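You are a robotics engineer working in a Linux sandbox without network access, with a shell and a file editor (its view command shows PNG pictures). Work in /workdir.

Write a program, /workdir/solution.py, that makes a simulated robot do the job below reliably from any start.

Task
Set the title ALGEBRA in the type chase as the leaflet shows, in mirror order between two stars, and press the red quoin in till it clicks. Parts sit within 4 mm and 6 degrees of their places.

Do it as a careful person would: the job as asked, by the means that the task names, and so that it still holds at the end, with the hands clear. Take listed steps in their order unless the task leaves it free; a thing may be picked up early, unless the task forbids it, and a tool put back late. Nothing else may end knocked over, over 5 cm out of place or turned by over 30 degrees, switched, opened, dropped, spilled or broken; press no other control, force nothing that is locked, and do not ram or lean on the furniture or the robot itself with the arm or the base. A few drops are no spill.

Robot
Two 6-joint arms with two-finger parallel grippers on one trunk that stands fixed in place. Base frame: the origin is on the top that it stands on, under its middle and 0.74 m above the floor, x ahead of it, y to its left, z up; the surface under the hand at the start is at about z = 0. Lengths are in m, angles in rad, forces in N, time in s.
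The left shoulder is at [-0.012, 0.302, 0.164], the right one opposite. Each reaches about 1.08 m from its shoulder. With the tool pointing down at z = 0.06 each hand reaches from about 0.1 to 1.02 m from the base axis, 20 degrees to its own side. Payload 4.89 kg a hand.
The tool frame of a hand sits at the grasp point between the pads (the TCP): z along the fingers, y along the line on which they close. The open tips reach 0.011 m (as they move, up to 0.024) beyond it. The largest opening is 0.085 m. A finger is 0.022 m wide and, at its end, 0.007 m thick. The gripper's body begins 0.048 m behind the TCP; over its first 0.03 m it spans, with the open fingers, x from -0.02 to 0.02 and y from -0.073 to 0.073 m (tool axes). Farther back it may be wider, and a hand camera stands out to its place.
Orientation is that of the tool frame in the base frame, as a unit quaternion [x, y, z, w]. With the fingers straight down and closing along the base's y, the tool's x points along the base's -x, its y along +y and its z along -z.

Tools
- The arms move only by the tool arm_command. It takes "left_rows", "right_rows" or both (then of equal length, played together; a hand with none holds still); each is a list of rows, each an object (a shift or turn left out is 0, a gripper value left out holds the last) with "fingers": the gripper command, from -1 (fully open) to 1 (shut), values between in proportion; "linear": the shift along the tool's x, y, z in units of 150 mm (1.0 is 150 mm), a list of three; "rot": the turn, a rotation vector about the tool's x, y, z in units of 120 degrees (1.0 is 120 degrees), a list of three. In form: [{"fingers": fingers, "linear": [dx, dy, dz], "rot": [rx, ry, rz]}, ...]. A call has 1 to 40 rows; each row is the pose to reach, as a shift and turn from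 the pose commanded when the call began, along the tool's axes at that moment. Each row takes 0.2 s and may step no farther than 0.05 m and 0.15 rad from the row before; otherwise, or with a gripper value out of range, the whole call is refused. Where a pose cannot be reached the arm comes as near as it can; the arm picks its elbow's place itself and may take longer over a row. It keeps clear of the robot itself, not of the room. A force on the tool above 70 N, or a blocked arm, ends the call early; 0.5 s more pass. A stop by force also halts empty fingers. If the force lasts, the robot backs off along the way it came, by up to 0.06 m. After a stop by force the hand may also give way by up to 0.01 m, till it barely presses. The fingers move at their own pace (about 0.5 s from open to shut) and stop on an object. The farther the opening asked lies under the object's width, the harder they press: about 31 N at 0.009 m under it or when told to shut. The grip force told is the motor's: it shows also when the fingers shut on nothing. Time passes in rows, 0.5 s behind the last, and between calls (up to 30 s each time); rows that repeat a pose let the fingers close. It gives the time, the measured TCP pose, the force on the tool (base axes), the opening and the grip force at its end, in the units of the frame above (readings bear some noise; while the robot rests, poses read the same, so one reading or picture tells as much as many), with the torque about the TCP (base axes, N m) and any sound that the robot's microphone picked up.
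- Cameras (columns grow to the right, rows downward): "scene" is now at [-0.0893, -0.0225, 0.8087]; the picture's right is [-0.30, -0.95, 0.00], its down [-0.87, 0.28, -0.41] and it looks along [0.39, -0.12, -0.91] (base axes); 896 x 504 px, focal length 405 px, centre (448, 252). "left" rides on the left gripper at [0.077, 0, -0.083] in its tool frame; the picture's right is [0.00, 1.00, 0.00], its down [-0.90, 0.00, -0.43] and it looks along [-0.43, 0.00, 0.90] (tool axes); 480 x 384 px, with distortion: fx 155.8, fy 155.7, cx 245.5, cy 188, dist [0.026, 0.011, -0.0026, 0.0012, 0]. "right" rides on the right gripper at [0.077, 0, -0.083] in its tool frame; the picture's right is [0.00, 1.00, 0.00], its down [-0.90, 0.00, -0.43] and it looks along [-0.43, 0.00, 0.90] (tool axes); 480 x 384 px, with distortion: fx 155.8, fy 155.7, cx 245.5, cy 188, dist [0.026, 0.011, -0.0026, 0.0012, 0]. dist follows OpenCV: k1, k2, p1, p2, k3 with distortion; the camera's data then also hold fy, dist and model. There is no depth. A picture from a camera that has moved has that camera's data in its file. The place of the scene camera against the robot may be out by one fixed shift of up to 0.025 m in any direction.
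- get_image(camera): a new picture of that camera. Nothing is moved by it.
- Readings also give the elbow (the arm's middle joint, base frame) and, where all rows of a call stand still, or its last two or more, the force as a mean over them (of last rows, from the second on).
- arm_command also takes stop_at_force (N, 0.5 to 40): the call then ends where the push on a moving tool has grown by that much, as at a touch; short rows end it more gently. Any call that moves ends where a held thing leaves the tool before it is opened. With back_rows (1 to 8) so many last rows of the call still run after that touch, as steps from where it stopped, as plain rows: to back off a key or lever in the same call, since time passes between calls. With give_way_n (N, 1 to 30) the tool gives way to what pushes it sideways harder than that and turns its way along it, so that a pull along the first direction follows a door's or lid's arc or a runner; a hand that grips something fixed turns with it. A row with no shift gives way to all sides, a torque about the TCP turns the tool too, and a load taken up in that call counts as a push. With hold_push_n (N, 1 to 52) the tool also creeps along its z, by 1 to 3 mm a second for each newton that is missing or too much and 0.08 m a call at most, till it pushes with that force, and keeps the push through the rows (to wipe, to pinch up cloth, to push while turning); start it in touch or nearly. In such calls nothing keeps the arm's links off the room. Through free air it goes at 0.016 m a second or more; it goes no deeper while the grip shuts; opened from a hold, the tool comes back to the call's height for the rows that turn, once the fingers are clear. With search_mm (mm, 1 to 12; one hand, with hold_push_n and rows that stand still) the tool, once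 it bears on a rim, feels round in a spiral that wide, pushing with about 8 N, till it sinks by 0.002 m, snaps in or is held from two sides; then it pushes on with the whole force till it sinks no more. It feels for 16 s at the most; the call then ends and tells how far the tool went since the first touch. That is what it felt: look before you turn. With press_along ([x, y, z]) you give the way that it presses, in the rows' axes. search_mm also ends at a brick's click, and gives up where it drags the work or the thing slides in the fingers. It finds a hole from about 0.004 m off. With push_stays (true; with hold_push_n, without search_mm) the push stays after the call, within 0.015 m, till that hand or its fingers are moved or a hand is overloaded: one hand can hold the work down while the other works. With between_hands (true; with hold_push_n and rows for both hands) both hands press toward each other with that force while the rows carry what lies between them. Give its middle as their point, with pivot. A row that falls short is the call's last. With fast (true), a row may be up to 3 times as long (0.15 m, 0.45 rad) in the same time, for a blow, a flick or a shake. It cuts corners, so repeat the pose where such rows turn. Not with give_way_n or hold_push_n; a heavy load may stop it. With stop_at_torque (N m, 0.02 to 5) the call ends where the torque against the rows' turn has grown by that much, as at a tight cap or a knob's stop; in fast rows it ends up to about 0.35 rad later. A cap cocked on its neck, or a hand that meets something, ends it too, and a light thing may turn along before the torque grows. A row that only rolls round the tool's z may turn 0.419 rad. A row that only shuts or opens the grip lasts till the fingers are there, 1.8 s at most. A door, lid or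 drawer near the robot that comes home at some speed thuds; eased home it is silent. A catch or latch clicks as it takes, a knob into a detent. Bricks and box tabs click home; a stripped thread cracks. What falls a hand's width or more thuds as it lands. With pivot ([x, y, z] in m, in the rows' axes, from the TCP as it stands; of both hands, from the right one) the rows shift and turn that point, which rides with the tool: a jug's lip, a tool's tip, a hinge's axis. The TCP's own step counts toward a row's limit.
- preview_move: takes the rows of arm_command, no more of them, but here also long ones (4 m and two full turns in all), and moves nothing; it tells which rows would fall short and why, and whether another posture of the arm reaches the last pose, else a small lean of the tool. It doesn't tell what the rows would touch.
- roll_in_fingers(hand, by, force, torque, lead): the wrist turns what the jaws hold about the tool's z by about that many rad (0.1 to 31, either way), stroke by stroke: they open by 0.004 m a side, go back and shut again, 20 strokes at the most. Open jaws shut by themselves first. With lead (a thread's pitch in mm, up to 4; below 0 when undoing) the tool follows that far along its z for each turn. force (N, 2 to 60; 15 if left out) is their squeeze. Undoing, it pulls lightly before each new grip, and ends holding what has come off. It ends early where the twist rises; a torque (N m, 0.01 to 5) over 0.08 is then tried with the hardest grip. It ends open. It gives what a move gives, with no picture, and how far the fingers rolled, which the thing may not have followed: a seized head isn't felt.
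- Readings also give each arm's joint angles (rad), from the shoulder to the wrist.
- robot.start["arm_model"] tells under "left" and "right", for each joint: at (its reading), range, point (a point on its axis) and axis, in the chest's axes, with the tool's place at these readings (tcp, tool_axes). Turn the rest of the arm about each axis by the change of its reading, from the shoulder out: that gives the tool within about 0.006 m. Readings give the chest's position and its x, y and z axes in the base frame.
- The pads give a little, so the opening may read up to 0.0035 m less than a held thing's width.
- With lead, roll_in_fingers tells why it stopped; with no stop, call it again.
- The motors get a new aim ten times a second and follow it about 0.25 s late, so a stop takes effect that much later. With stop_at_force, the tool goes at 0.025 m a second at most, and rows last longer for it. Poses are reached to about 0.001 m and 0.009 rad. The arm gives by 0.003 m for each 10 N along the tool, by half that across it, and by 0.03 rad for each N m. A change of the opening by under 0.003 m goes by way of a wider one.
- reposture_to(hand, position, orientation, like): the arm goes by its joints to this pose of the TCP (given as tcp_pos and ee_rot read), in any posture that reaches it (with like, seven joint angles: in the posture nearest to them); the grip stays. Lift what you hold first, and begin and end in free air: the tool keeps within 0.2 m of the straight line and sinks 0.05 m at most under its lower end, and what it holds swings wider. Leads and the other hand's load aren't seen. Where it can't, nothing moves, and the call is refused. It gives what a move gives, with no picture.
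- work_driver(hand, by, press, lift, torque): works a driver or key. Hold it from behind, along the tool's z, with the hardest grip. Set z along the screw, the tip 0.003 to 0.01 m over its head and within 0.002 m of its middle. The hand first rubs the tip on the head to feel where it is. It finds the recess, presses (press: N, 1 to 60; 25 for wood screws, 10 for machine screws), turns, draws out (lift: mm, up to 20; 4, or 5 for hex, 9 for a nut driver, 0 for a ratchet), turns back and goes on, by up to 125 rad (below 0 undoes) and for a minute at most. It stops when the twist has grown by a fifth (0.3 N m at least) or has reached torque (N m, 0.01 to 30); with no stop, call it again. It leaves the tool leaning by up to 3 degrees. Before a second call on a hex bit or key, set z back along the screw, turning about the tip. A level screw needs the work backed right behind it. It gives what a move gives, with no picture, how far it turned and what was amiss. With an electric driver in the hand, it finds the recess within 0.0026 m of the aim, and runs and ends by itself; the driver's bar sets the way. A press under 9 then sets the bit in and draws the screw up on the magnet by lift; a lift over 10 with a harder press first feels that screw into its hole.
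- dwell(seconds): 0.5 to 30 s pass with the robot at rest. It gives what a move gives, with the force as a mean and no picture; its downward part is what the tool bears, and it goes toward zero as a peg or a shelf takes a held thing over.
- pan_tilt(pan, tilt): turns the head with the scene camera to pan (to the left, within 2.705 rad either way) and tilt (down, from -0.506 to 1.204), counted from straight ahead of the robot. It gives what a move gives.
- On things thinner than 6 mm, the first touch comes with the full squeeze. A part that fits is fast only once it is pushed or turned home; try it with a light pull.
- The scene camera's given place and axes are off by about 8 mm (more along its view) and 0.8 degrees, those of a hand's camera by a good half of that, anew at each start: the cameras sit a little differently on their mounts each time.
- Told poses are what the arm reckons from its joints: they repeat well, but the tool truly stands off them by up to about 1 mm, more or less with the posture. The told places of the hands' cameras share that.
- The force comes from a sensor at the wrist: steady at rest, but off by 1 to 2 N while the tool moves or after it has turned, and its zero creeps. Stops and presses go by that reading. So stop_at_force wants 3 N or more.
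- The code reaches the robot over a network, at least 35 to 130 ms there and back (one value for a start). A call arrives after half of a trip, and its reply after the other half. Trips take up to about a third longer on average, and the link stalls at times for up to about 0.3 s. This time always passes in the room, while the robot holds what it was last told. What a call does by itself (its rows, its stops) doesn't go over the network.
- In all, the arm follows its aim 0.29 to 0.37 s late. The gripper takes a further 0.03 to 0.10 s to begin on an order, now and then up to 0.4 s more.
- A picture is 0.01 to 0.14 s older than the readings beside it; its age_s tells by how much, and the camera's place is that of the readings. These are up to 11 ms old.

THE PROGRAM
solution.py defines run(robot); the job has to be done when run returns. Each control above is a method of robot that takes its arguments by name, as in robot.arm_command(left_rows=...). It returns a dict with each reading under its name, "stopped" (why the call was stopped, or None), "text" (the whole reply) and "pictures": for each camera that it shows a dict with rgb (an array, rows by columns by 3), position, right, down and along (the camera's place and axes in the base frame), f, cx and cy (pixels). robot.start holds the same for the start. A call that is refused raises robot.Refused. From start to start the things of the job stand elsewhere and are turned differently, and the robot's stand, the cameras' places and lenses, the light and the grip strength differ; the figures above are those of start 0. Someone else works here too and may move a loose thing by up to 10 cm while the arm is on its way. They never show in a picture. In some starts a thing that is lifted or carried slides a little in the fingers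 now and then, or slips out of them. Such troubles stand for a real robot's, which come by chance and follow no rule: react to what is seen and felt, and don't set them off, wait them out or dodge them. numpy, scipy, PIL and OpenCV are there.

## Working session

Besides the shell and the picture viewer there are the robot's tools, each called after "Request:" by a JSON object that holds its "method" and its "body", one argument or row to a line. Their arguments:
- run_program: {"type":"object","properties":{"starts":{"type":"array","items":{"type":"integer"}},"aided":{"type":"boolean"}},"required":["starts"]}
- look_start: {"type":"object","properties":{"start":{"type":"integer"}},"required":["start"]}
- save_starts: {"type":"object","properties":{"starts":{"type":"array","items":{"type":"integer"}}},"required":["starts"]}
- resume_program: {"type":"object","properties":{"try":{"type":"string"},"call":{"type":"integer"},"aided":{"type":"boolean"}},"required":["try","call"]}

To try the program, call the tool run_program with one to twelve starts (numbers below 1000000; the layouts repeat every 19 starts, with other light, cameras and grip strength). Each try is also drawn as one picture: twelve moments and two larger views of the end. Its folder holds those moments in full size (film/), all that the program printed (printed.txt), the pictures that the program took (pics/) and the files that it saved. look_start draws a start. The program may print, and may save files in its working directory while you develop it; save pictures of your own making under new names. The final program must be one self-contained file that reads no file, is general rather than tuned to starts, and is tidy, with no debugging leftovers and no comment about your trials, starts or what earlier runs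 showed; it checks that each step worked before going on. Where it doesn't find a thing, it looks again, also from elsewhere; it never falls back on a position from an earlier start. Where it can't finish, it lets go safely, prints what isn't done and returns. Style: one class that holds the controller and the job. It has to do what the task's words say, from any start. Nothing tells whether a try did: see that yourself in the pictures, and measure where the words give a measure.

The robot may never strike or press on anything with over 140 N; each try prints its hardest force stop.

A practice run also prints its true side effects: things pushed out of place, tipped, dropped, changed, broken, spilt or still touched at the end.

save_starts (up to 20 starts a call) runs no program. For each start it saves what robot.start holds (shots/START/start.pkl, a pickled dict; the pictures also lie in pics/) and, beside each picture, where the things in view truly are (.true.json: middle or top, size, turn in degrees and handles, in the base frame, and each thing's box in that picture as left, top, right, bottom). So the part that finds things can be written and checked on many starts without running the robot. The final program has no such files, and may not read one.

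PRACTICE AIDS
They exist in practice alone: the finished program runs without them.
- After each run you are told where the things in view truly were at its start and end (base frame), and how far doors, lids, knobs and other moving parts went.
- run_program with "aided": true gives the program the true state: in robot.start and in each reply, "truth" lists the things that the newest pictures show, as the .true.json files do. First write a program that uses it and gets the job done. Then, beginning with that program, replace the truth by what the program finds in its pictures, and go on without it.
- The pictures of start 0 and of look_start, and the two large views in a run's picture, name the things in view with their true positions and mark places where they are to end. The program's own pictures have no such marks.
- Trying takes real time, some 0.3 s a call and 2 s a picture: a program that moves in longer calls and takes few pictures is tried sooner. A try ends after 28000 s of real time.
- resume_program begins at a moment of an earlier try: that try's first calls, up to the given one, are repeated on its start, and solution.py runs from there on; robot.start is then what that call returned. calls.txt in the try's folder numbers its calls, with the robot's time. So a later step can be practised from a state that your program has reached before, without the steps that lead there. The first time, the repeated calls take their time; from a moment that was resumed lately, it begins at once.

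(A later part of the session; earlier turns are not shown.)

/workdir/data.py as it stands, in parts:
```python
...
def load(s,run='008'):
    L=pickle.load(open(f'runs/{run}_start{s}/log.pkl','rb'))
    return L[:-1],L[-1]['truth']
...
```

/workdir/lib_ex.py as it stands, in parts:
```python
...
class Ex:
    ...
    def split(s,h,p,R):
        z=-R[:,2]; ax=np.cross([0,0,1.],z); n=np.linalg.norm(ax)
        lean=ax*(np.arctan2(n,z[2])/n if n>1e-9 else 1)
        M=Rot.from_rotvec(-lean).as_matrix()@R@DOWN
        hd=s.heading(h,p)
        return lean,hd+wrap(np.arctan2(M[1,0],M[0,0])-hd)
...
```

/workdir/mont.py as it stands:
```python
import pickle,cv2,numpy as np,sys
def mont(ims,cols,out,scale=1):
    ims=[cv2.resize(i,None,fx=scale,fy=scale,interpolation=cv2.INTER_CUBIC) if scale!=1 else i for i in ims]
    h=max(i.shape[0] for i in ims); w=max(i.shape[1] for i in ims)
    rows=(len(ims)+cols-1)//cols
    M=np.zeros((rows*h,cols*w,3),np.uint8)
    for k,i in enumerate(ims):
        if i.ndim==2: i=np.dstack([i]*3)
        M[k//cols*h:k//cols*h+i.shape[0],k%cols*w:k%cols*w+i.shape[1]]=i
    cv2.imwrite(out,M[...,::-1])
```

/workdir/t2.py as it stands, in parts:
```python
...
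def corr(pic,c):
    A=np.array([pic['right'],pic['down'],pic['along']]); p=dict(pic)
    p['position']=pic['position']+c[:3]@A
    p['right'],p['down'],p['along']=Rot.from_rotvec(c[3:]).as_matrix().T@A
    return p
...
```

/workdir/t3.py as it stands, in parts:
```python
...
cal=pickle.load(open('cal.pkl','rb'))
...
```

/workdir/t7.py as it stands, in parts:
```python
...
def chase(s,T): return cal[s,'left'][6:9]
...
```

View /workdir/v/a.png

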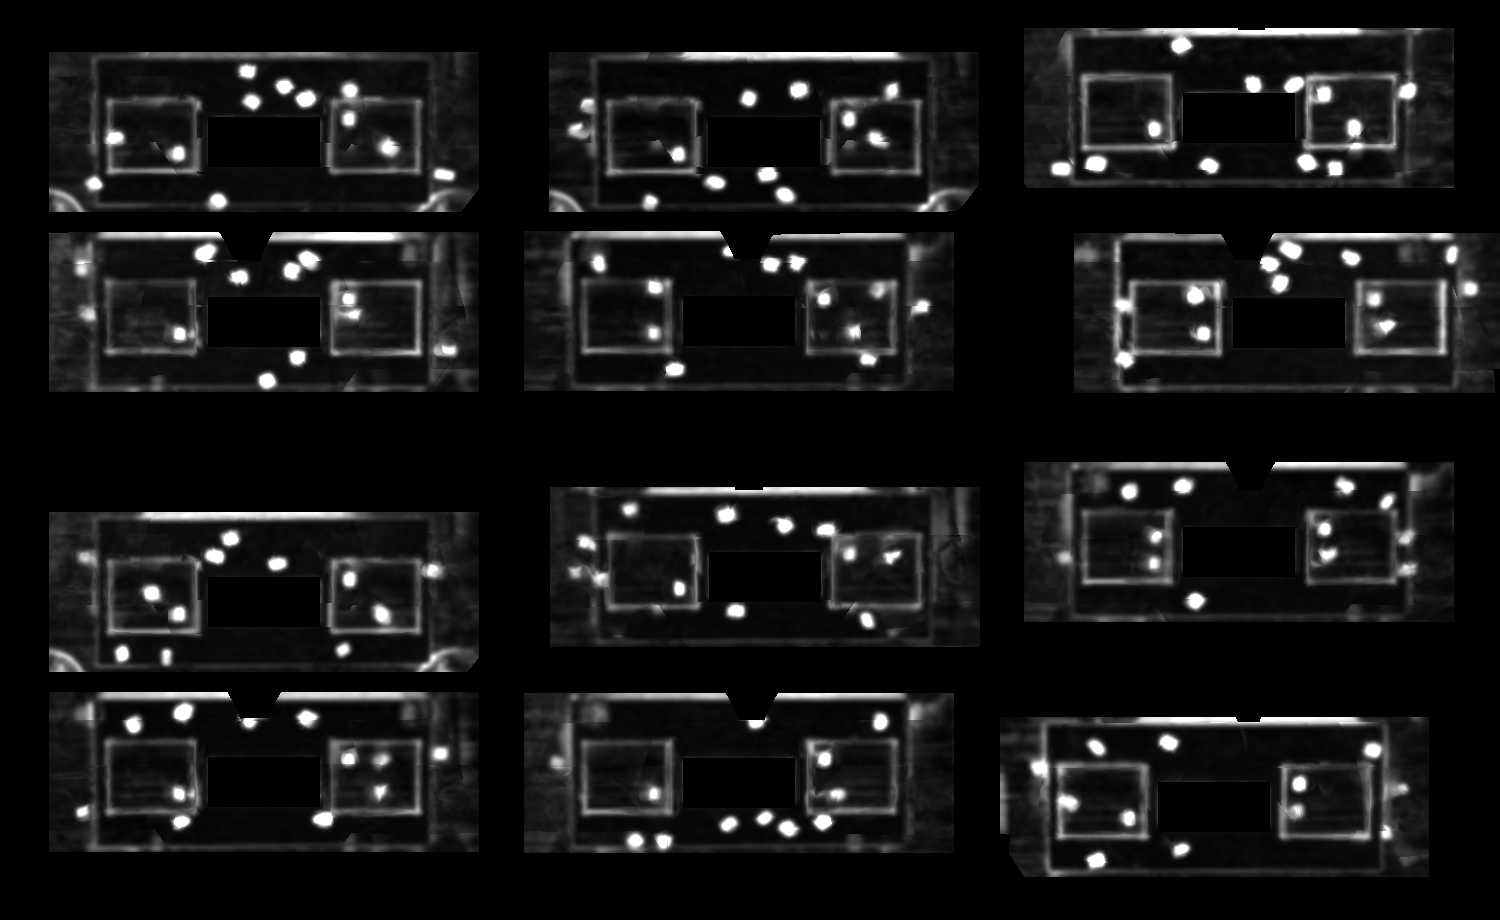

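```bash
cd /workdir && free -m | head -2; cat > t10.py <<'E'
from t7 import *
ims=[]
for z in(0.012,0.022):
  S=0;N=1e-6
  for s in STARTS:
    L,T=load(s); ch=chase(s,T)
    c=[t for t in T if t['name']=='cream work board'][0]['centre']
    for l in L:
        if l['tag'] in('over','cal'):
            p=corr(l['pic'],cal[s,l['cam']][:6]); im=p['rgb'].astype(np.float32)+1; im/=np.percentile(im[:200].reshape(-1,3),85,axis=0)/200; im[205:]=np.nan
            t=top(p,c,z,0.38,0.18,0.0005,img=im); ok=np.isfinite(t).all(-1,keepdims=True)&(t>0).all(-1,keepdims=True); S=S+np.where(ok,t,0); N=N+ok
  M=(S/N).astype(np.float32); ims.append(np.clip(M,0,255).astype(np.uint8))
  g=M[...,2]
  for nm,prof,half in(('u',g[300:420].mean(0),380),('v',g[:,1100:1300].mean(1),180),('vl',g[:,220:420].mean(1),180)):
    d=np.gradient(cv2.GaussianBlur(prof[:,None],(0,0),1)[:,0]); a=abs(d)
    print(z,nm,[(i*.5+.25-half,round(float(d[i]),1)) for i in range(1,len(d)-1) if a[i]>1.5 and a[i]>=a[i-1] and a[i]>a[i+1]])
mont(ims,1,'v/a.png')
E
python3 t10.py
```

```text
               total        used        free      shared  buff/cache   available
Mem:            3984         259        3815          13          67        3725
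0.012 u [(-339.75, 10.2), (-320.75, -2.1), (-315.75, -5.2), (-311.75, 5.0), (-306.25, 2.0), (-143.25, -5.9), (-135.75, 12.9), (-115.75, -3.0), (-101.75, -2.4), (102.25, 3.3), (108.25, 1.8), (112.25, 2.6), (115.75, 2.6), (127.75, -1.5), (130.75, -2.6), (135.75, -11.2), (143.25, 5.1), (166.75, -1.9), (307.75, -2.4), (312.75, -4.3), (316.75, 5.6), (340.25, -12.4)]
0.012 v [(-170.25, -3.7), (-150.25, 10.4), (-68.75, -2.9), (-62.75, -1.9), (-58.75, 2.7), (-15.75, 2.6), (77.75, -3.4), (82.25, 5.1), (85.25, 4.7), (149.25, -10.0)]
0.012 vl [(-150.25, 10.7), (-69.25, -3.3), (-62.75, -2.6), (-58.75, 3.5), (78.75, -3.5), (82.75, 5.4), (86.75, 4.6), (150.25, -12.6)]
0.022 u [(-338.75, 3.2), (-332.25, 3.3), (-316.75, -3.0), (-312.75, 2.3), (-309.25, -4.2), (-304.25, 2.5), (-144.25, -1.9), (-138.75, 3.1), (-134.75, -6.1), (-127.25, 9.6), (-107.75, -5.8), (-84.75, -1.9), (-82.25, -1.9), (-79.25, 2.0), (79.25, -2.0), (83.75, 1.6), (107.25, 4.6), (127.25, -6.7), (134.75, 4.4), (139.75, -2.6), (144.75, 1.9), (157.25, -2.0), (303.75, -3.0), (310.25, 5.1), (317.25, 3.8), (331.25, -3.6), (338.25, -3.2), (341.25, -2.8)]
0.022 v [(-178.25, -2.1), (-166.75, -3.2), (-146.25, 8.3), (-136.25, -1.7), (-66.25, -3.9), (-60.25, -4.5), (-56.75, 3.1), (-14.75, 2.4), (71.75, -1.6), (76.25, -5.6), (79.75, 8.0), (85.75, 4.1), (142.25, -2.9), (147.75, -6.0), (151.25, -2.0)]
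0.022 vl [(-148.25, 4.6), (-144.75, 6.9), (-143.25, 6.9), (-67.25, -2.7), (-59.25, -3.6), (-55.75, 2.8), (71.75, -1.6), (76.25, -4.8), (81.25, 7.6), (87.25, 3.3), (142.25, -3.9), (148.25, -5.3)]
```

View /workdir/v/a.png

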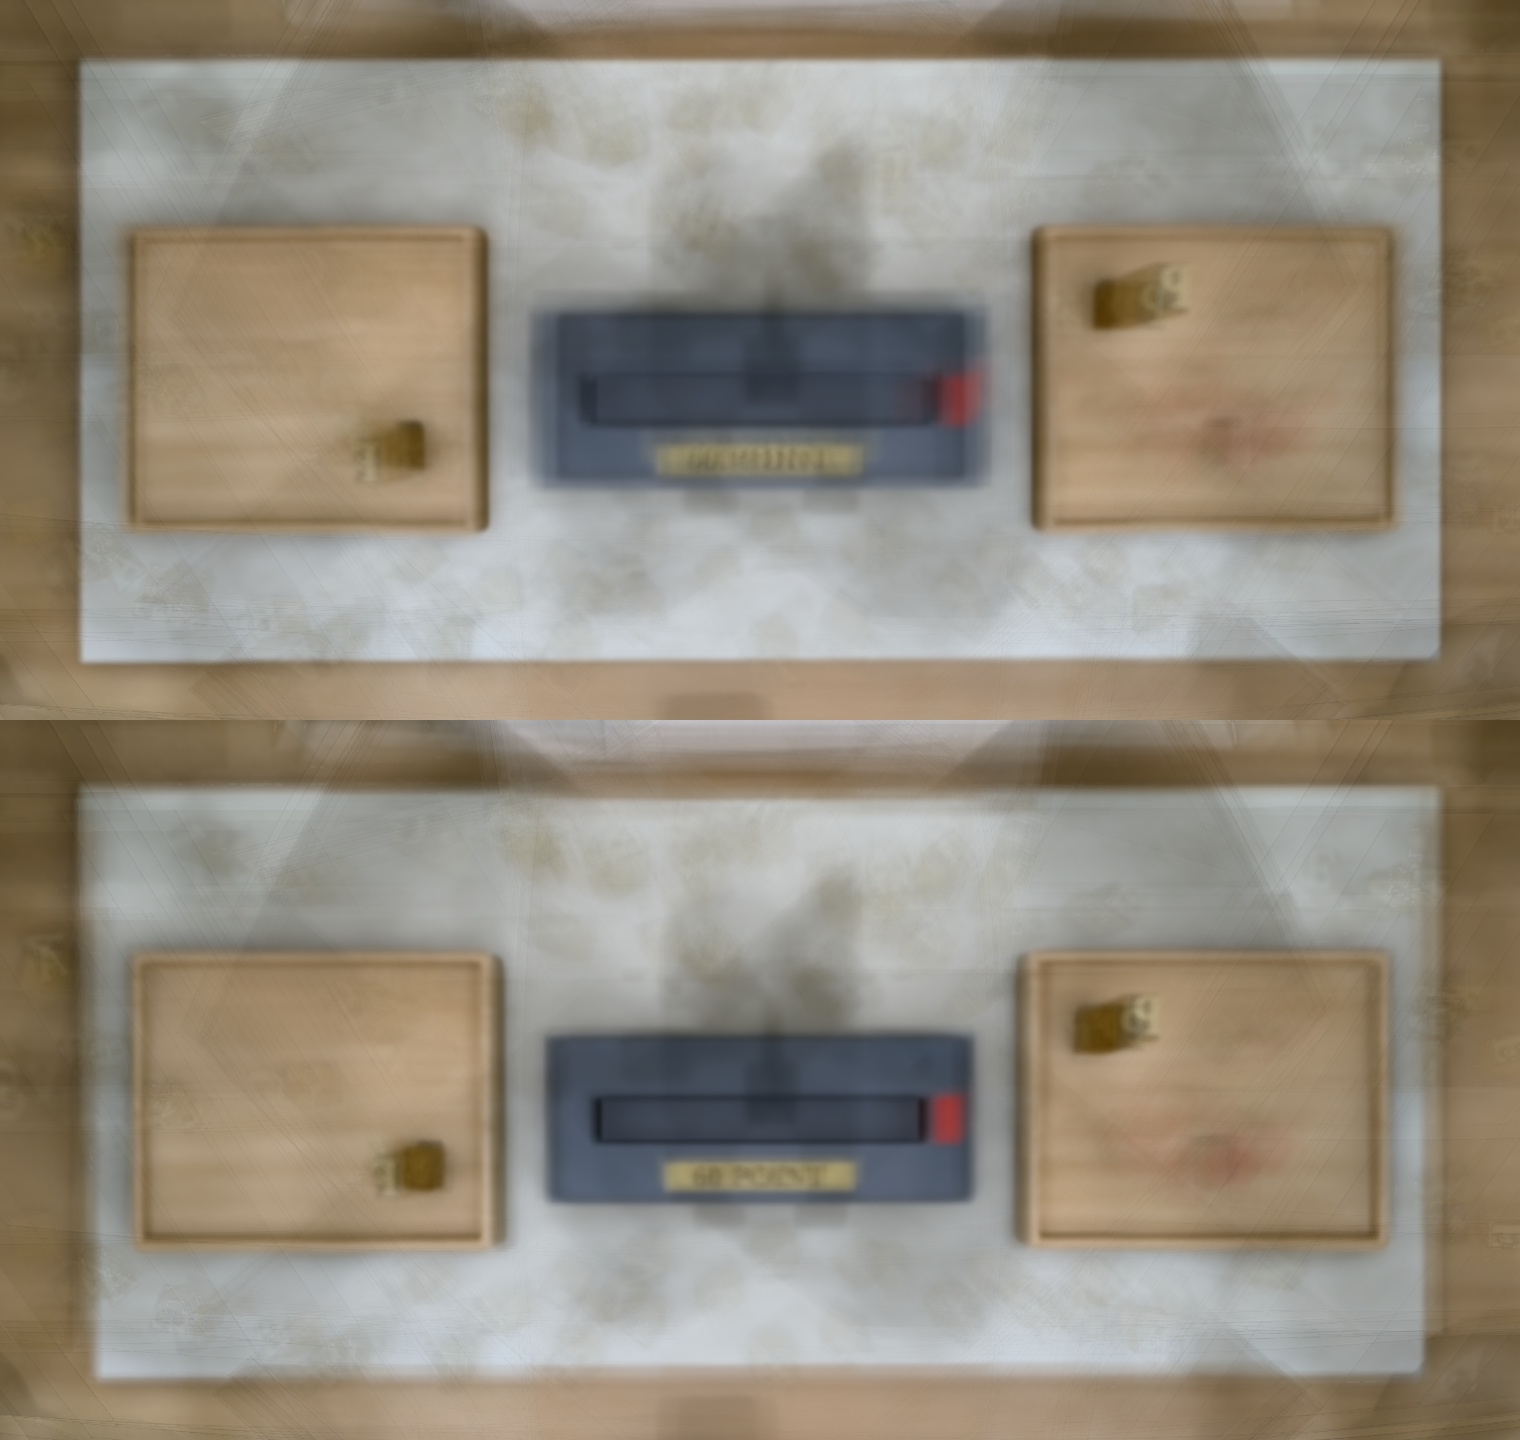

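```bash
cd /workdir
cat > t11.py <<'E'
from mont import *
L=pickle.load(open('runs/006_start12/log.pkl','rb'))
print([(l['tag'],l['cam']) for l in L])
mont([l['pic']['rgb'] for l in L if l['tag'].startswith('above')][:9],3,'v/a.png',1)
mont([np.clip(l['pic']['rgb'][185:265,205:285]*2.0,0,255).astype(np.uint8) for l in L if l['tag'].startswith(('above','held'))][:20],5,'v/b.png',3.5)
E
python3 t11.py
```

```text
[('scene', 'scene'), ('over star', 'right'), ('held star', 'right'), ('above star', 'right'), ('after star', 'right'), ('over a', 'right'), ('held a', 'right'), ('above a', 'right'), ('after a', 'right'), ('over r', 'right'), ('held r', 'right'), ('above r', 'right'), ('after r', 'right'), ('over b', 'right'), ('held b', 'right'), ('above b', 'right'), ('after b', 'right'), ('over e', 'right'), ('held e', 'right'), ('above e', 'right'), ('after e', 'right'), ('over g', 'left'), ('held g', 'left'), ('above g', 'left'), ('after g', 'left'), ('over l', 'right'), ('held l', 'right'), ('above l', 'right'), ('after l', 'right'), ('over a', 'right'), ('held a', 'right'), ('above a', 'right'), ('after a', 'right'), ('over star', 'left'), ('held star', 'left'), ('above star', 'left'), ('after star', 'left'), ('over quoin', 'right'), ('held quoin', 'right'), ('above quoin', 'right'), ('after quoin', 'right'), ('end', 'right')]
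```

View /workdir/v/a.png

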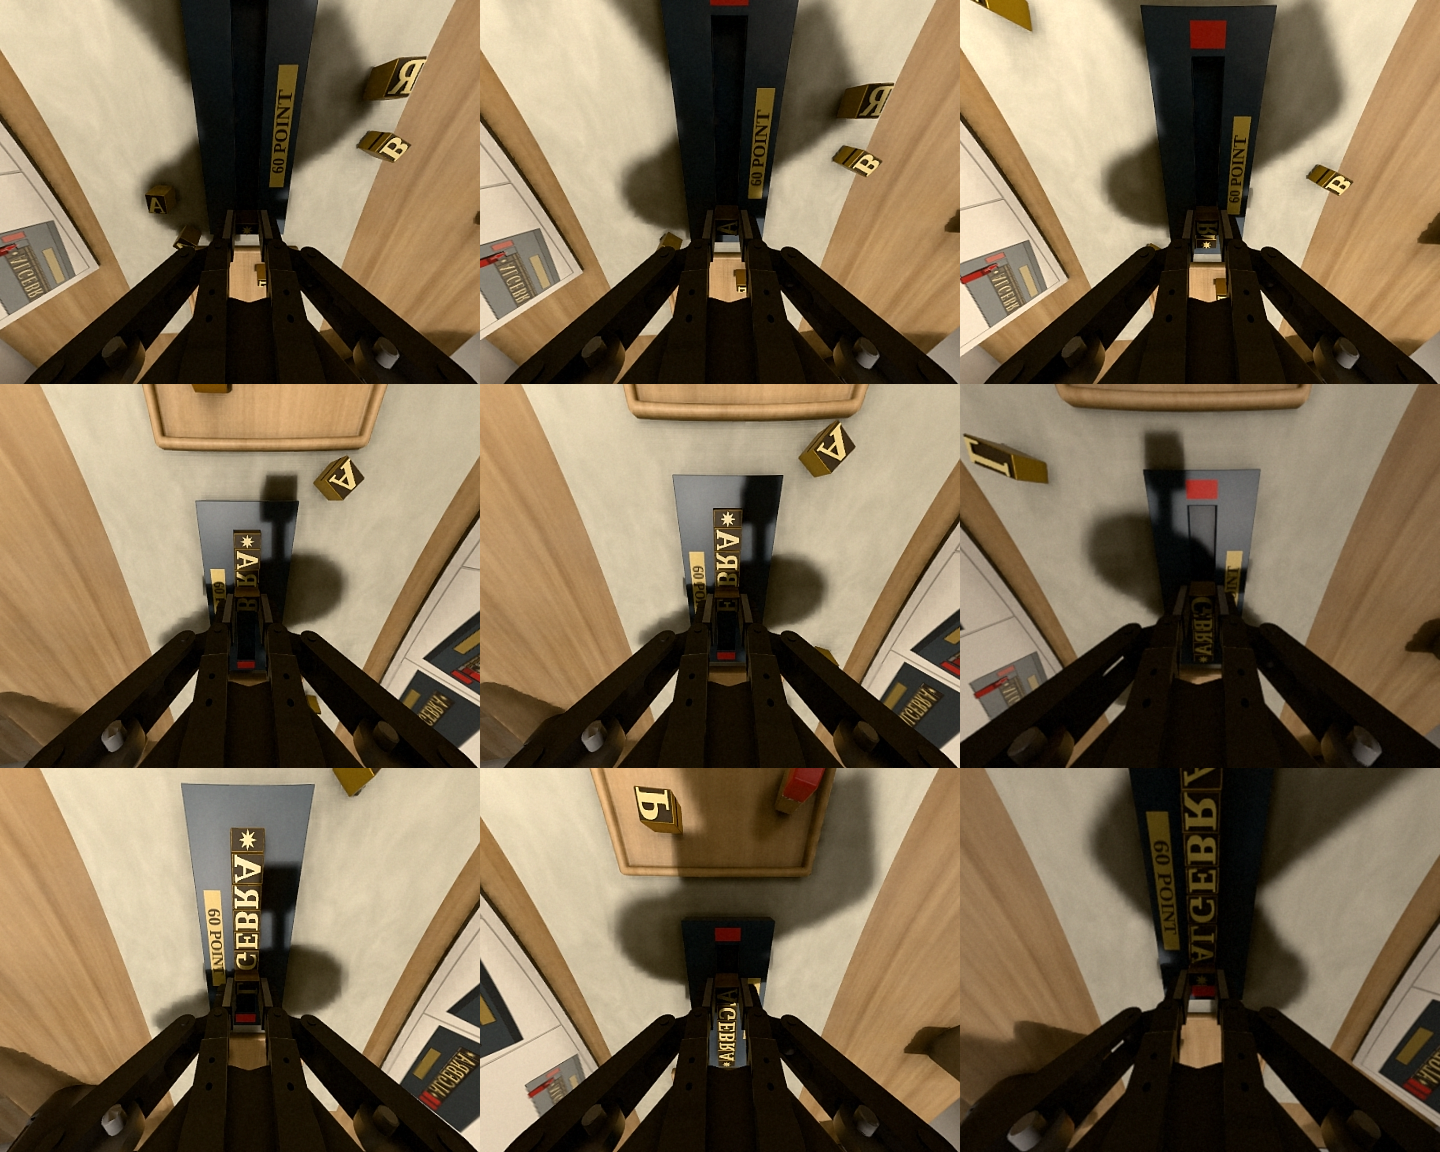

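View /workdir/v/b.png

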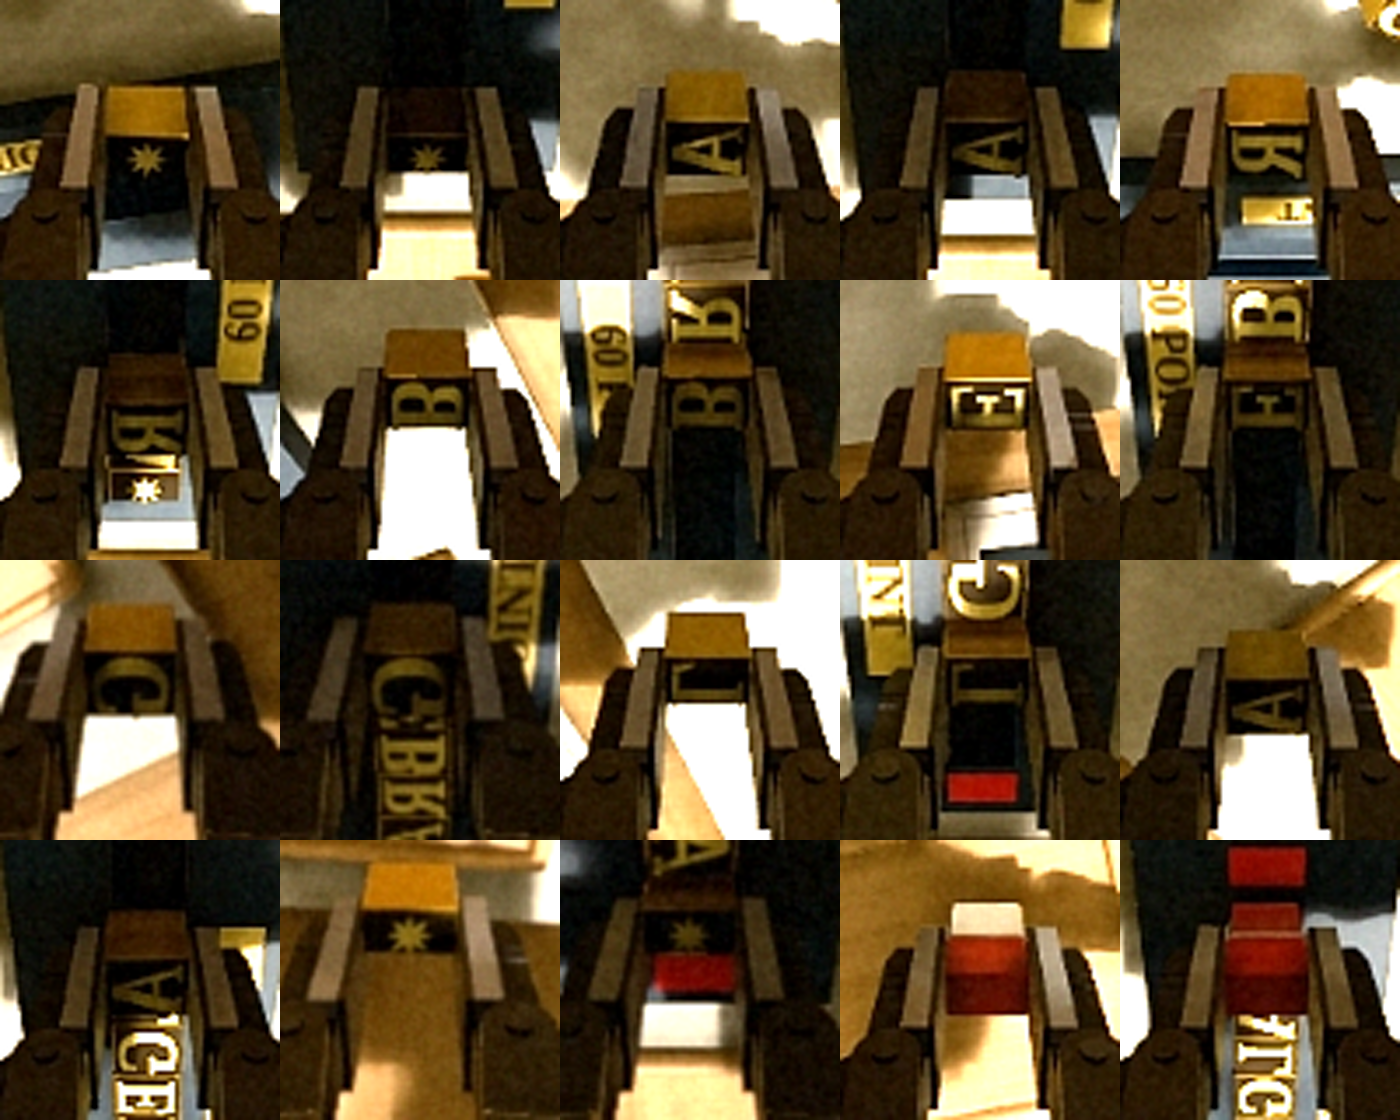

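```bash
cd /workdir && cat > t12.py <<'E'
from mont import *
import numpy as np
G=pickle.load(open('gl.pkl','rb')); A=pickle.load(open('avg.pkl','rb'))
for k in G: print(k,[p.tolist() for p in G[k]])
ims=[]
for k in G:
    a=A[k]; im=np.clip((a-a.min())/(np.percentile(a[50:250,80:220],99)-a.min())*255,0,255).astype(np.uint8); im=cv2.cvtColor(im,cv2.COLOR_GRAY2RGB)
    cv2.polylines(im,[(p*[1,-1]+150).astype(np.int32) for p in G[k]],True,(255,0,0),1); ims.append(im)
mont(ims,5,'v/a.png')
E
python3 t12.py
```

```text
star [[[-2, 46], [-11, 28], [-32, 31], [-27, 13], [-44, -2], [-28, -11], [-31, -32], [-13, -27], [1, -46], [12, -27], [33, -32], [27, -13], [44, 1], [27, 13], [32, 26], [30, 33], [13, 27]]]
A [[[-18, 84], [-64, -56], [-78, -72], [-78, -82], [-66, -86], [-16, -84], [-12, -74], [-24, -62], [-16, -36], [-4, -30], [30, -30], [38, -38], [46, -62], [32, -72], [32, -80], [36, -84], [76, -84], [80, -74], [66, -62], [18, 82], [0, 86]], [[10, 38], [16, 30], [28, -2], [20, -12], [-6, -6]]]
R [[[72, 83], [-8, 85], [-32, 77], [-46, 65], [-52, 48], [-52, 23], [-30, -15], [-56, -62], [-72, -73], [-72, -83], [-26, -83], [12, -17], [18, -17], [22, -23], [22, -62], [6, -72], [6, -82], [72, -82], [72, -74], [60, -66], [58, -57], [58, 59], [62, 68], [74, 74]], [[6, 66], [16, 65], [22, 57], [22, 14], [14, 4], [-4, 7], [-16, 30], [-12, 55]]]
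B [[[68, 84], [-22, 84], [-44, 76], [-54, 68], [-60, 56], [-60, 34], [-46, 8], [-64, -8], [-72, -32], [-68, -54], [-60, -70], [-44, -80], [-20, -86], [64, -86], [72, -82], [72, -74], [56, -64], [54, -54], [54, 62], [70, 74]], [[-12, -6], [6, -6], [14, -14], [14, -58], [6, -66], [-16, -64], [-28, -50], [-26, -18]], [[-2, 66], [8, 64], [12, 58], [14, 22], [2, 14], [-8, 18], [-18, 34], [-16, 56]]]
E [[[-54, 84], [-58, 76], [-58, 46], [-54, 38], [-42, 42], [-34, 64], [4, 66], [10, 62], [10, 16], [-14, 12], [-26, 28], [-36, 28], [-40, -10], [-34, -26], [-26, -26], [-16, -10], [8, -10], [10, -60], [4, -66], [-40, -64], [-48, -56], [-52, -36], [-62, -34], [-68, -40], [-64, -82], [-58, -86], [64, -84], [68, -74], [50, -62], [50, 62], [68, 74], [66, 82]]]
G [[[-62, 76], [-66, 68], [-66, 46], [-58, 32], [-50, 36], [-44, 56], [-36, 62], [4, 66], [20, 60], [36, 38], [40, -14], [28, -50], [14, -62], [-12, -66], [-22, -64], [-28, -54], [-28, -26], [-10, -16], [-12, -6], [-82, -6], [-86, -14], [-70, -30], [-68, -72], [-38, -84], [16, -86], [40, -78], [64, -62], [84, -26], [86, 8], [80, 36], [62, 62], [40, 78], [8, 86], [-26, 84]]]
L [[[-4, 86], [-8, 74], [5, 68], [10, 58], [9, -60], [1, -66], [-33, -64], [-42, -56], [-49, -32], [-58, -30], [-64, -34], [-61, -78], [-48, -86], [59, -84], [64, -76], [47, -60], [46, 62], [61, 74], [63, 80], [53, 86]]]
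F [[[150, 150], [60, 150], [54, 112], [66, 98], [64, 82], [44, 88], [-32, 80], [0, 72], [8, 66], [4, 10], [-14, 6], [-26, 24], [-32, 24], [-36, 16], [-38, -28], [-34, -34], [-24, -34], [-12, -16], [0, -16], [6, -22], [6, -60], [-10, -70], [-16, -78], [-8, -86], [52, -86], [62, -82], [62, -72], [46, -58], [44, 64], [62, 78], [66, 76], [76, -14], [72, -70], [66, -82], [70, -92], [56, -102], [-34, -102], [-52, -102], [-60, -96], [-70, -28], [-78, -10], [-112, 14], [-128, 48], [-130, 78], [-126, 82], [-150, 108], [-150, -150], [150, -150]]]
P [[[-48, 73], [-59, 59], [-64, 43], [-64, 22], [-58, 4], [-34, -17], [3, -21], [8, -28], [7, -64], [-13, -71], [-14, -83], [61, -84], [63, -74], [47, -60], [47, 60], [50, 67], [65, 74], [64, 82], [-15, 85]], [[-4, 66], [4, 65], [8, 59], [8, 5], [3, -1], [-11, 1], [-19, 8], [-24, 29], [-20, 55]]]
```

View /workdir/v/a.png

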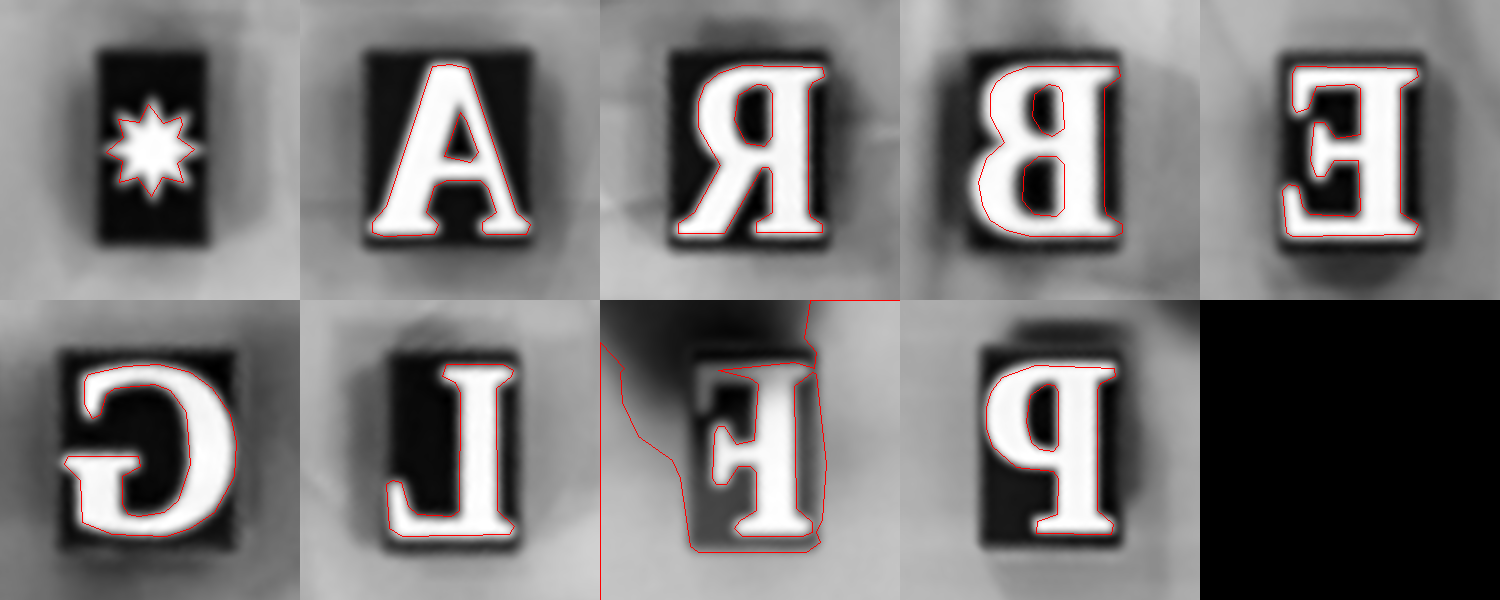

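```bash
cd /workdir && cat > per.py <<'E'
import cv2, numpy as np
from types import SimpleNamespace as NS
from scipy.ndimage import map_coordinates
from scipy.optimize import least_squares, minimize
BODY,HEIGHT=21.1,23.0
WIDTH={"*":12.4,"A":18.0,"R":17.0,"B":16.4,"E":15.5,"G":19.2,"L":14.3,"F":14.0,"P":15.0}
OUTLINE={
 "*":["0,53 10,24 37,37 24,10 53,0 24,-10 37,-37 10,-24 0,-53 -10,-24 -37,-37 -24,-10 -53,0 -24,10 -37,37 -10,24"],
 "A":["-18,85 -64,-58 -79,-73 -79,-85 -14,-85 -12,-74 -24,-62 -14,-31 34,-31 46,-62 32,-72 33,-85 79,-85 79,-73 66,-62 18,85","10,40 29,-10 -8,-10"],
 "R":["73,85 -8,85 -32,77 -46,65 -52,48 -52,23 -30,-15 -56,-62 -73,-73 -73,-84 -26,-84 12,-17 22,-19 22,-62 6,-72 6,-84 73,-84 73,-74 58,-63 58,64 73,74","22,66 22,5 -4,7 -16,30 -12,55 4,66"],
 "B":["70,85 -22,85 -44,76 -59,58 -60,34 -46,8 -64,-8 -72,-32 -68,-54 -48,-79 -20,-86 71,-86 71,-74 54,-63 54,63 70,74","14,-6 14,-66 -16,-64 -28,-50 -26,-18 -12,-6","13,66 13,14 -8,18 -18,34 -16,56 -2,66"],
 "E":["-57,85 -57,39 -43,41 -34,65 10,65 10,14 -14,12 -26,28 -37,28 -37,-26 -26,-26 -16,-10 10,-10 10,-66 -42,-64 -52,-35 -67,-35 -63,-85 67,-85 67,-74 50,-62 50,62 67,74 67,85"],
 "G":["-64,76 -64,34 -51,34 -40,61 4,66 20,60 36,38 40,-14 28,-50 14,-62 -26,-65 -28,-26 -11,-17 -11,-6 -85,-6 -85,-16 -70,-30 -68,-72 -38,-84 16,-86 40,-78 64,-62 84,-26 86,8 80,36 62,62 40,78 8,86 -26,84"],
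 "L":["-7,85 -7,74 10,63 10,-66 -37,-64 -49,-32 -64,-32 -60,-85 63,-85 63,-75 46,-61 46,62 63,74 63,85"],
 "F":["-61,85 -61,38 -47,40 -38,65 6,65 6,8 -14,6 -26,24 -37,24 -37,-33 -25,-33 -13,-16 6,-16 6,-62 -15,-74 -15,-85 62,-85 62,-74 45,-61 45,62 62,74 62,85"],
 "P":["64,85 -15,85 -48,73 -63,48 -64,22 -58,4 -34,-17 8,-22 8,-64 -14,-72 -14,-84 63,-84 63,-74 47,-61 47,63 64,74","8,66 8,-1 -15,3 -24,29 -20,55 -4,66"],
}
def turn2(a): return np.array([[np.cos(a),-np.sin(a)],[np.sin(a),np.cos(a)]])
def grid(xs,ys): return np.stack(np.meshgrid(xs,ys,indexing='ij'),-1)
def project(v,P):
    q=(P-v.position)@v.axes.T; z=np.maximum(q[...,2],1e-3); x,y=q[...,0]/z,q[...,1]/z
    k1,k2,p1,p2,k3=v.dist; r=np.minimum(x*x+y*y,5); g=1+r*(k1+r*(k2+r*k3))
    return np.stack([x*g+2*p1*x*y+p2*(r+2*x*x),y*g+p1*(r+2*y*y)+2*p2*x*y],-1)*v.focal+v.centre
def pixels(img,px): return map_coordinates(img,[px[...,1],px[...,0]],order=1,mode='nearest')
def face_values(kind,xy,blur):
    img=np.zeros((401,401),np.float32)
    cv2.fillPoly(img,[np.array([p.split(',') for p in o.split()],np.int32)+200 for o in OUTLINE[kind]],1)
    return pixels(cv2.GaussianBlur(img,(0,0),10*blur),10*xy+200)
def on_face(kind,xy): return (abs(xy[...,0])<WIDTH[kind]/2-0.8)&(abs(xy[...,1])<BODY/2-1.0)
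ANG=np.arange(30)*np.pi/15; ST=0.8; N=16
G=grid(*[np.arange(-N,N+1)*ST]*2).reshape(-1,2)
BANK={};FINE={}
def detrend(B,x): x=x-B@(B.T@x); return x/(np.linalg.norm(x)+1e-9)
for k in WIDTH:
    xy=np.array([G@turn2(a) for a in ANG]); m=on_face(k,xy).astype(np.float32); t=face_values(k,xy,0.7)
    t=(t-(t*m).sum(1,keepdims=True)/m.sum(1,keepdims=True))*m; t/=np.linalg.norm(t,axis=1,keepdims=True)
    BANK[k]=t.T.astype(np.float32),m.T
    xy=grid(*[np.arange(-18,19)*0.6]*2).reshape(-1,2); xy=xy[on_face(k,xy)]
    B=np.linalg.qr(np.c_[np.ones(len(xy)),xy])[0]
    FINE[k]=xy,B,detrend(B,face_values(k,xy,0.55))
def read_face(views,origin,plane,reach,kinds=WIDTH):
    n=int(reach/ST); ax=np.arange(-n-N,n+N+1)*ST; uv=grid(ax,ax)
    W=[]
    for v in views:
        p=pixels(v.shade,project(v,origin+uv@plane)); p-=p.mean()
        W.append(np.lib.stride_tricks.sliding_window_view(p,(2*N+1,2*N+1)).reshape((2*n+1)**2,-1))
    starts=[]
    for k in kinds:
        t,m=BANK[k]; c=m.sum(0)
        s=sum(w@t/np.sqrt(np.maximum((w*w)@m-(w@m)**2/c,0)+c*0.003) for w in W)/len(W)
        for a in np.argsort(-s.max(0))[:8 if k=='*' else 2]:
            i=s[:,a].argmax(); starts.append((s[i,a],k,(i//(2*n+1)-n)*ST,(i%(2*n+1)-n)*ST,ANG[a]))
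    starts.sort(reverse=True); out=[]
    for s,k,*x in starts[:8]:
        xy,B,t=FINE[k]
        def res(x): 
            P=origin+(xy@turn2(x[2]).T+x[:2])@plane
            return np.concatenate([detrend(B,pixels(v.shade,project(v,P)))-t for v in views])
        r=least_squares(res,x,x_scale=[1,1,0.1],xtol=1e-3,ftol=1e-3,max_nfev=15)
        out.append((1-r.cost/len(views),k,origin+r.x[:2]@plane,r.x[2]))
    out.sort(key=lambda o:-o[0])
    return out
def mkview(p,w):
    rgb=p['rgb'].astype(np.float32)*(200/w).astype(np.float32)
    return NS(position=np.array(p['position'])*1000,axes=np.array([p['right'],p['down'],p['along']]),dist=p['dist'],focal=np.array([p['f'],p['fy']]),centre=np.array([p['cx'],p['cy']]),rgb=rgb,shade=np.log(rgb[...,:2].mean(-1)+25))
E
cat > ds.py <<'E'
from t7 import *
import per
def kind(t): return t['name'][6].upper() if t['name'].startswith('brass') else {'star':'*','quoin':'Q'}[t['name'].split()[0]]
def dataset(starts=STARTS):
    for s in starts:
        L,T=load(s); parts=[t for t in T if t['name'].startswith(('brass','star','quoin'))]
        W={h:np.percentile(np.vstack([l['pic']['rgb'][:200].reshape(-1,3) for l in L if l['tag']=='cal' and l['cam']==h]),85,axis=0) for h in('left','right')}
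        V=[(l['tag'],l['cam'],per.mkview(corr(l['pic'],cal[s,l['cam']][:6]),W[l['cam']])) for l in L if l['cam']!='scene']
        yield s,parts,V
def inview(v,P,m=20):
    px=per.project(v,P); return m<px[0]<480-m and m<px[1]<205-m/2
E
cat > t13.py <<'E'
from ds import *
import time
rng=np.random.default_rng(0); R=[]; t0=time.time()
for s,parts,V in dataset():
    for t in parts:
        top_=np.r_[t['centre'][:2],t['foot_top_z'][1]]*1000
        vs=[(tag,h,v) for tag,h,v in V if inview(v,top_) and np.linalg.norm(v.position-top_)<230]
        rng.shuffle(vs)
        for tag,h,v in vs[:3]:
            o=top_+np.r_[rng.uniform(-6,6,2),0]
            if t['tilt'] or kind(t)=='Q': o[2]=t['foot_top_z'][0]*1000+23
            out=per.read_face([v],o,np.eye(3)[:2],10); b=out[0]
            d=v.position-top_; k=kind(t) if not t['tilt'] else 'ly'
            sec=next((o[0] for o in out if o[1]!=b[1]),0)
            ye=np.degrees(b[3])-t['yaw']; ye=(ye+90)%180-90 if k=='*' else (ye+180)%360-180
            R.append((s,h,k,b[1],b[0],sec,*(b[2]-top_)[:2],ye,np.linalg.norm(d),np.degrees(np.arccos(d[2]/np.linalg.norm(d)))))
print(len(R),time.time()-t0); pickle.dump(R,open('r.pkl','wb'))
for r in R:
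    if r[2] in('Q','ly'): continue
    if r[2]!=r[3] or abs(r[8])>5 or r[4]<0.8 or r[4]-r[5]<0.04: print(r[:4],np.round(r[4:],2))
for k in list(per.WIDTH)+['Q','ly']:
    a=np.array([r[4:] for r in R if r[2]==k]); print(k,len(a),'score',np.percentile(a[:,0],[0,10,50,100]).round(2),'err',np.median(abs(a[:,2:5]),0).round(2),np.median(a[:,4]).round(2))
E
OMP_NUM_THREADS=1 python3 t13.py
```

```text
327 37.12366437911987
(2, 'left', '*', '*') [ 8.0000e-01  0.0000e+00  1.1700e+00 -3.0000e-02  4.3780e+01  1.6054e+02
  3.9760e+01]
(3, 'left', 'E', 'E') [  0.87   0.84  -0.47  -0.37   2.12 179.33  36.23]
(3, 'left', '*', '*') [  0.75   0.59   0.63   0.72  -2.46 183.12  49.15]
(4, 'right', '*', 'L') [  0.61   0.53   7.29   3.68 -84.1  163.88  52.06]
(4, 'left', 'L', 'L') [  0.74   0.51  -0.59  -1.23  -2.18 162.23  52.69]
(4, 'left', '*', '*') [  0.74   0.62  -1.02  -0.53   0.13 124.94   1.72]
(8, 'right', 'E', 'E') [  0.79   0.74  -0.41  -0.25   1.79 154.3   52.24]
(8, 'left', 'P', 'P') [  0.78   0.57  -1.58   0.27   1.81 218.52  54.64]
(16, 'right', 'A', '*') [  0.68   0.51 -10.97   5.7  102.78 178.64  55.32]
(16, 'left', 'L', 'L') [   0.85    0.65   -0.38    4.57 -178.52  118.44    1.51]
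(16, 'left', 'L', 'L') [  0.73   0.47  -2.     1.07   1.71 179.07  48.09]
(16, 'left', '*', '*') [  0.7    0.     2.27  -0.22  48.13 189.92  60.66]
(16, 'right', 'P', 'P') [  0.78   0.6    0.28   0.26   0.97 219.82  55.18]
(18, 'left', 'L', 'L') [  0.79   0.49   0.86   0.53   1.89 174.95  43.64]
(18, 'left', '*', '*') [  0.75   0.46   0.73  -0.62  -0.28 153.32  49.81]
* 60 score [0.61 0.8  0.87 0.98] err [0.54 0.53 1.07] -0.36
A 47 score [0.68 0.86 0.93 0.98] err [0.65 0.59 0.89] 0.38
R 22 score [0.83 0.83 0.89 0.98] err [0.9  0.46 0.4 ] 0.2
B 25 score [0.81 0.86 0.92 0.96] err [0.7  0.52 0.53] 0.24
E 29 score [0.79 0.87 0.92 0.97] err [0.52 0.47 0.85] 0.0
G 20 score [0.85 0.87 0.91 0.96] err [0.48 0.62 1.05] -0.06
L 22 score [0.73 0.79 0.9  0.97] err [0.6  0.71 1.03] 0.14
F 15 score [0.82 0.86 0.88 0.94] err [0.42 0.49 0.59] 0.42
P 36 score [0.78 0.82 0.89 0.97] err [0.59 0.53 0.7 ] 0.7
Q 27 score [0.53 0.55 0.6  0.76] err [  1.57   1.7  171.98] -86.32
ly 24 score [0.53 0.56 0.67 0.8 ] err [ 7.01  5.2  58.01] -4.28
```

```bash
cd /workdir && cat > t14.py <<'E'
from ds import *
ims=[]
for s,parts,V in dataset([16,4,2]):
    for t in parts:
        if kind(t) not in 'L*': continue
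        top_=np.r_[t['centre'][:2],t['foot_top_z'][1]]*1000
        for tag,h,v in V:
            if inview(v,top_) and np.linalg.norm(v.position-top_)<170:
                out=per.read_face([v],top_,np.eye(3)[:2],10); b=out[0]
                uv=per.grid(np.arange(20,-20,-.25),np.arange(20,-20,-.25)); px=per.project(v,top_+uv@np.eye(3)[:2])
                im=np.clip(np.dstack([per.pixels(v.rgb[...,c],px) for c in range(3)]),0,255).astype(np.uint8).copy()
                w=per.WIDTH[b[1]]/2; c=np.array([[w,10.5],[-w,10.5],[-w,-10.5],[w,-10.5]])@per.turn2(b[3]).T+(b[2]-top_)[:2]
                cv2.polylines(im,[((20-c[:,::-1])*4).astype(np.int32)],True,(0,255,0)); cv2.putText(im,f'{s} {b[1]} {b[0]:.2f}',(2,14),0,0.5,(255,0,255),1); ims.append(im)
mont(ims,8,'v/a.png')
E
OMP_NUM_THREADS=1 python3 t14.py
```

```text
(no output)
```

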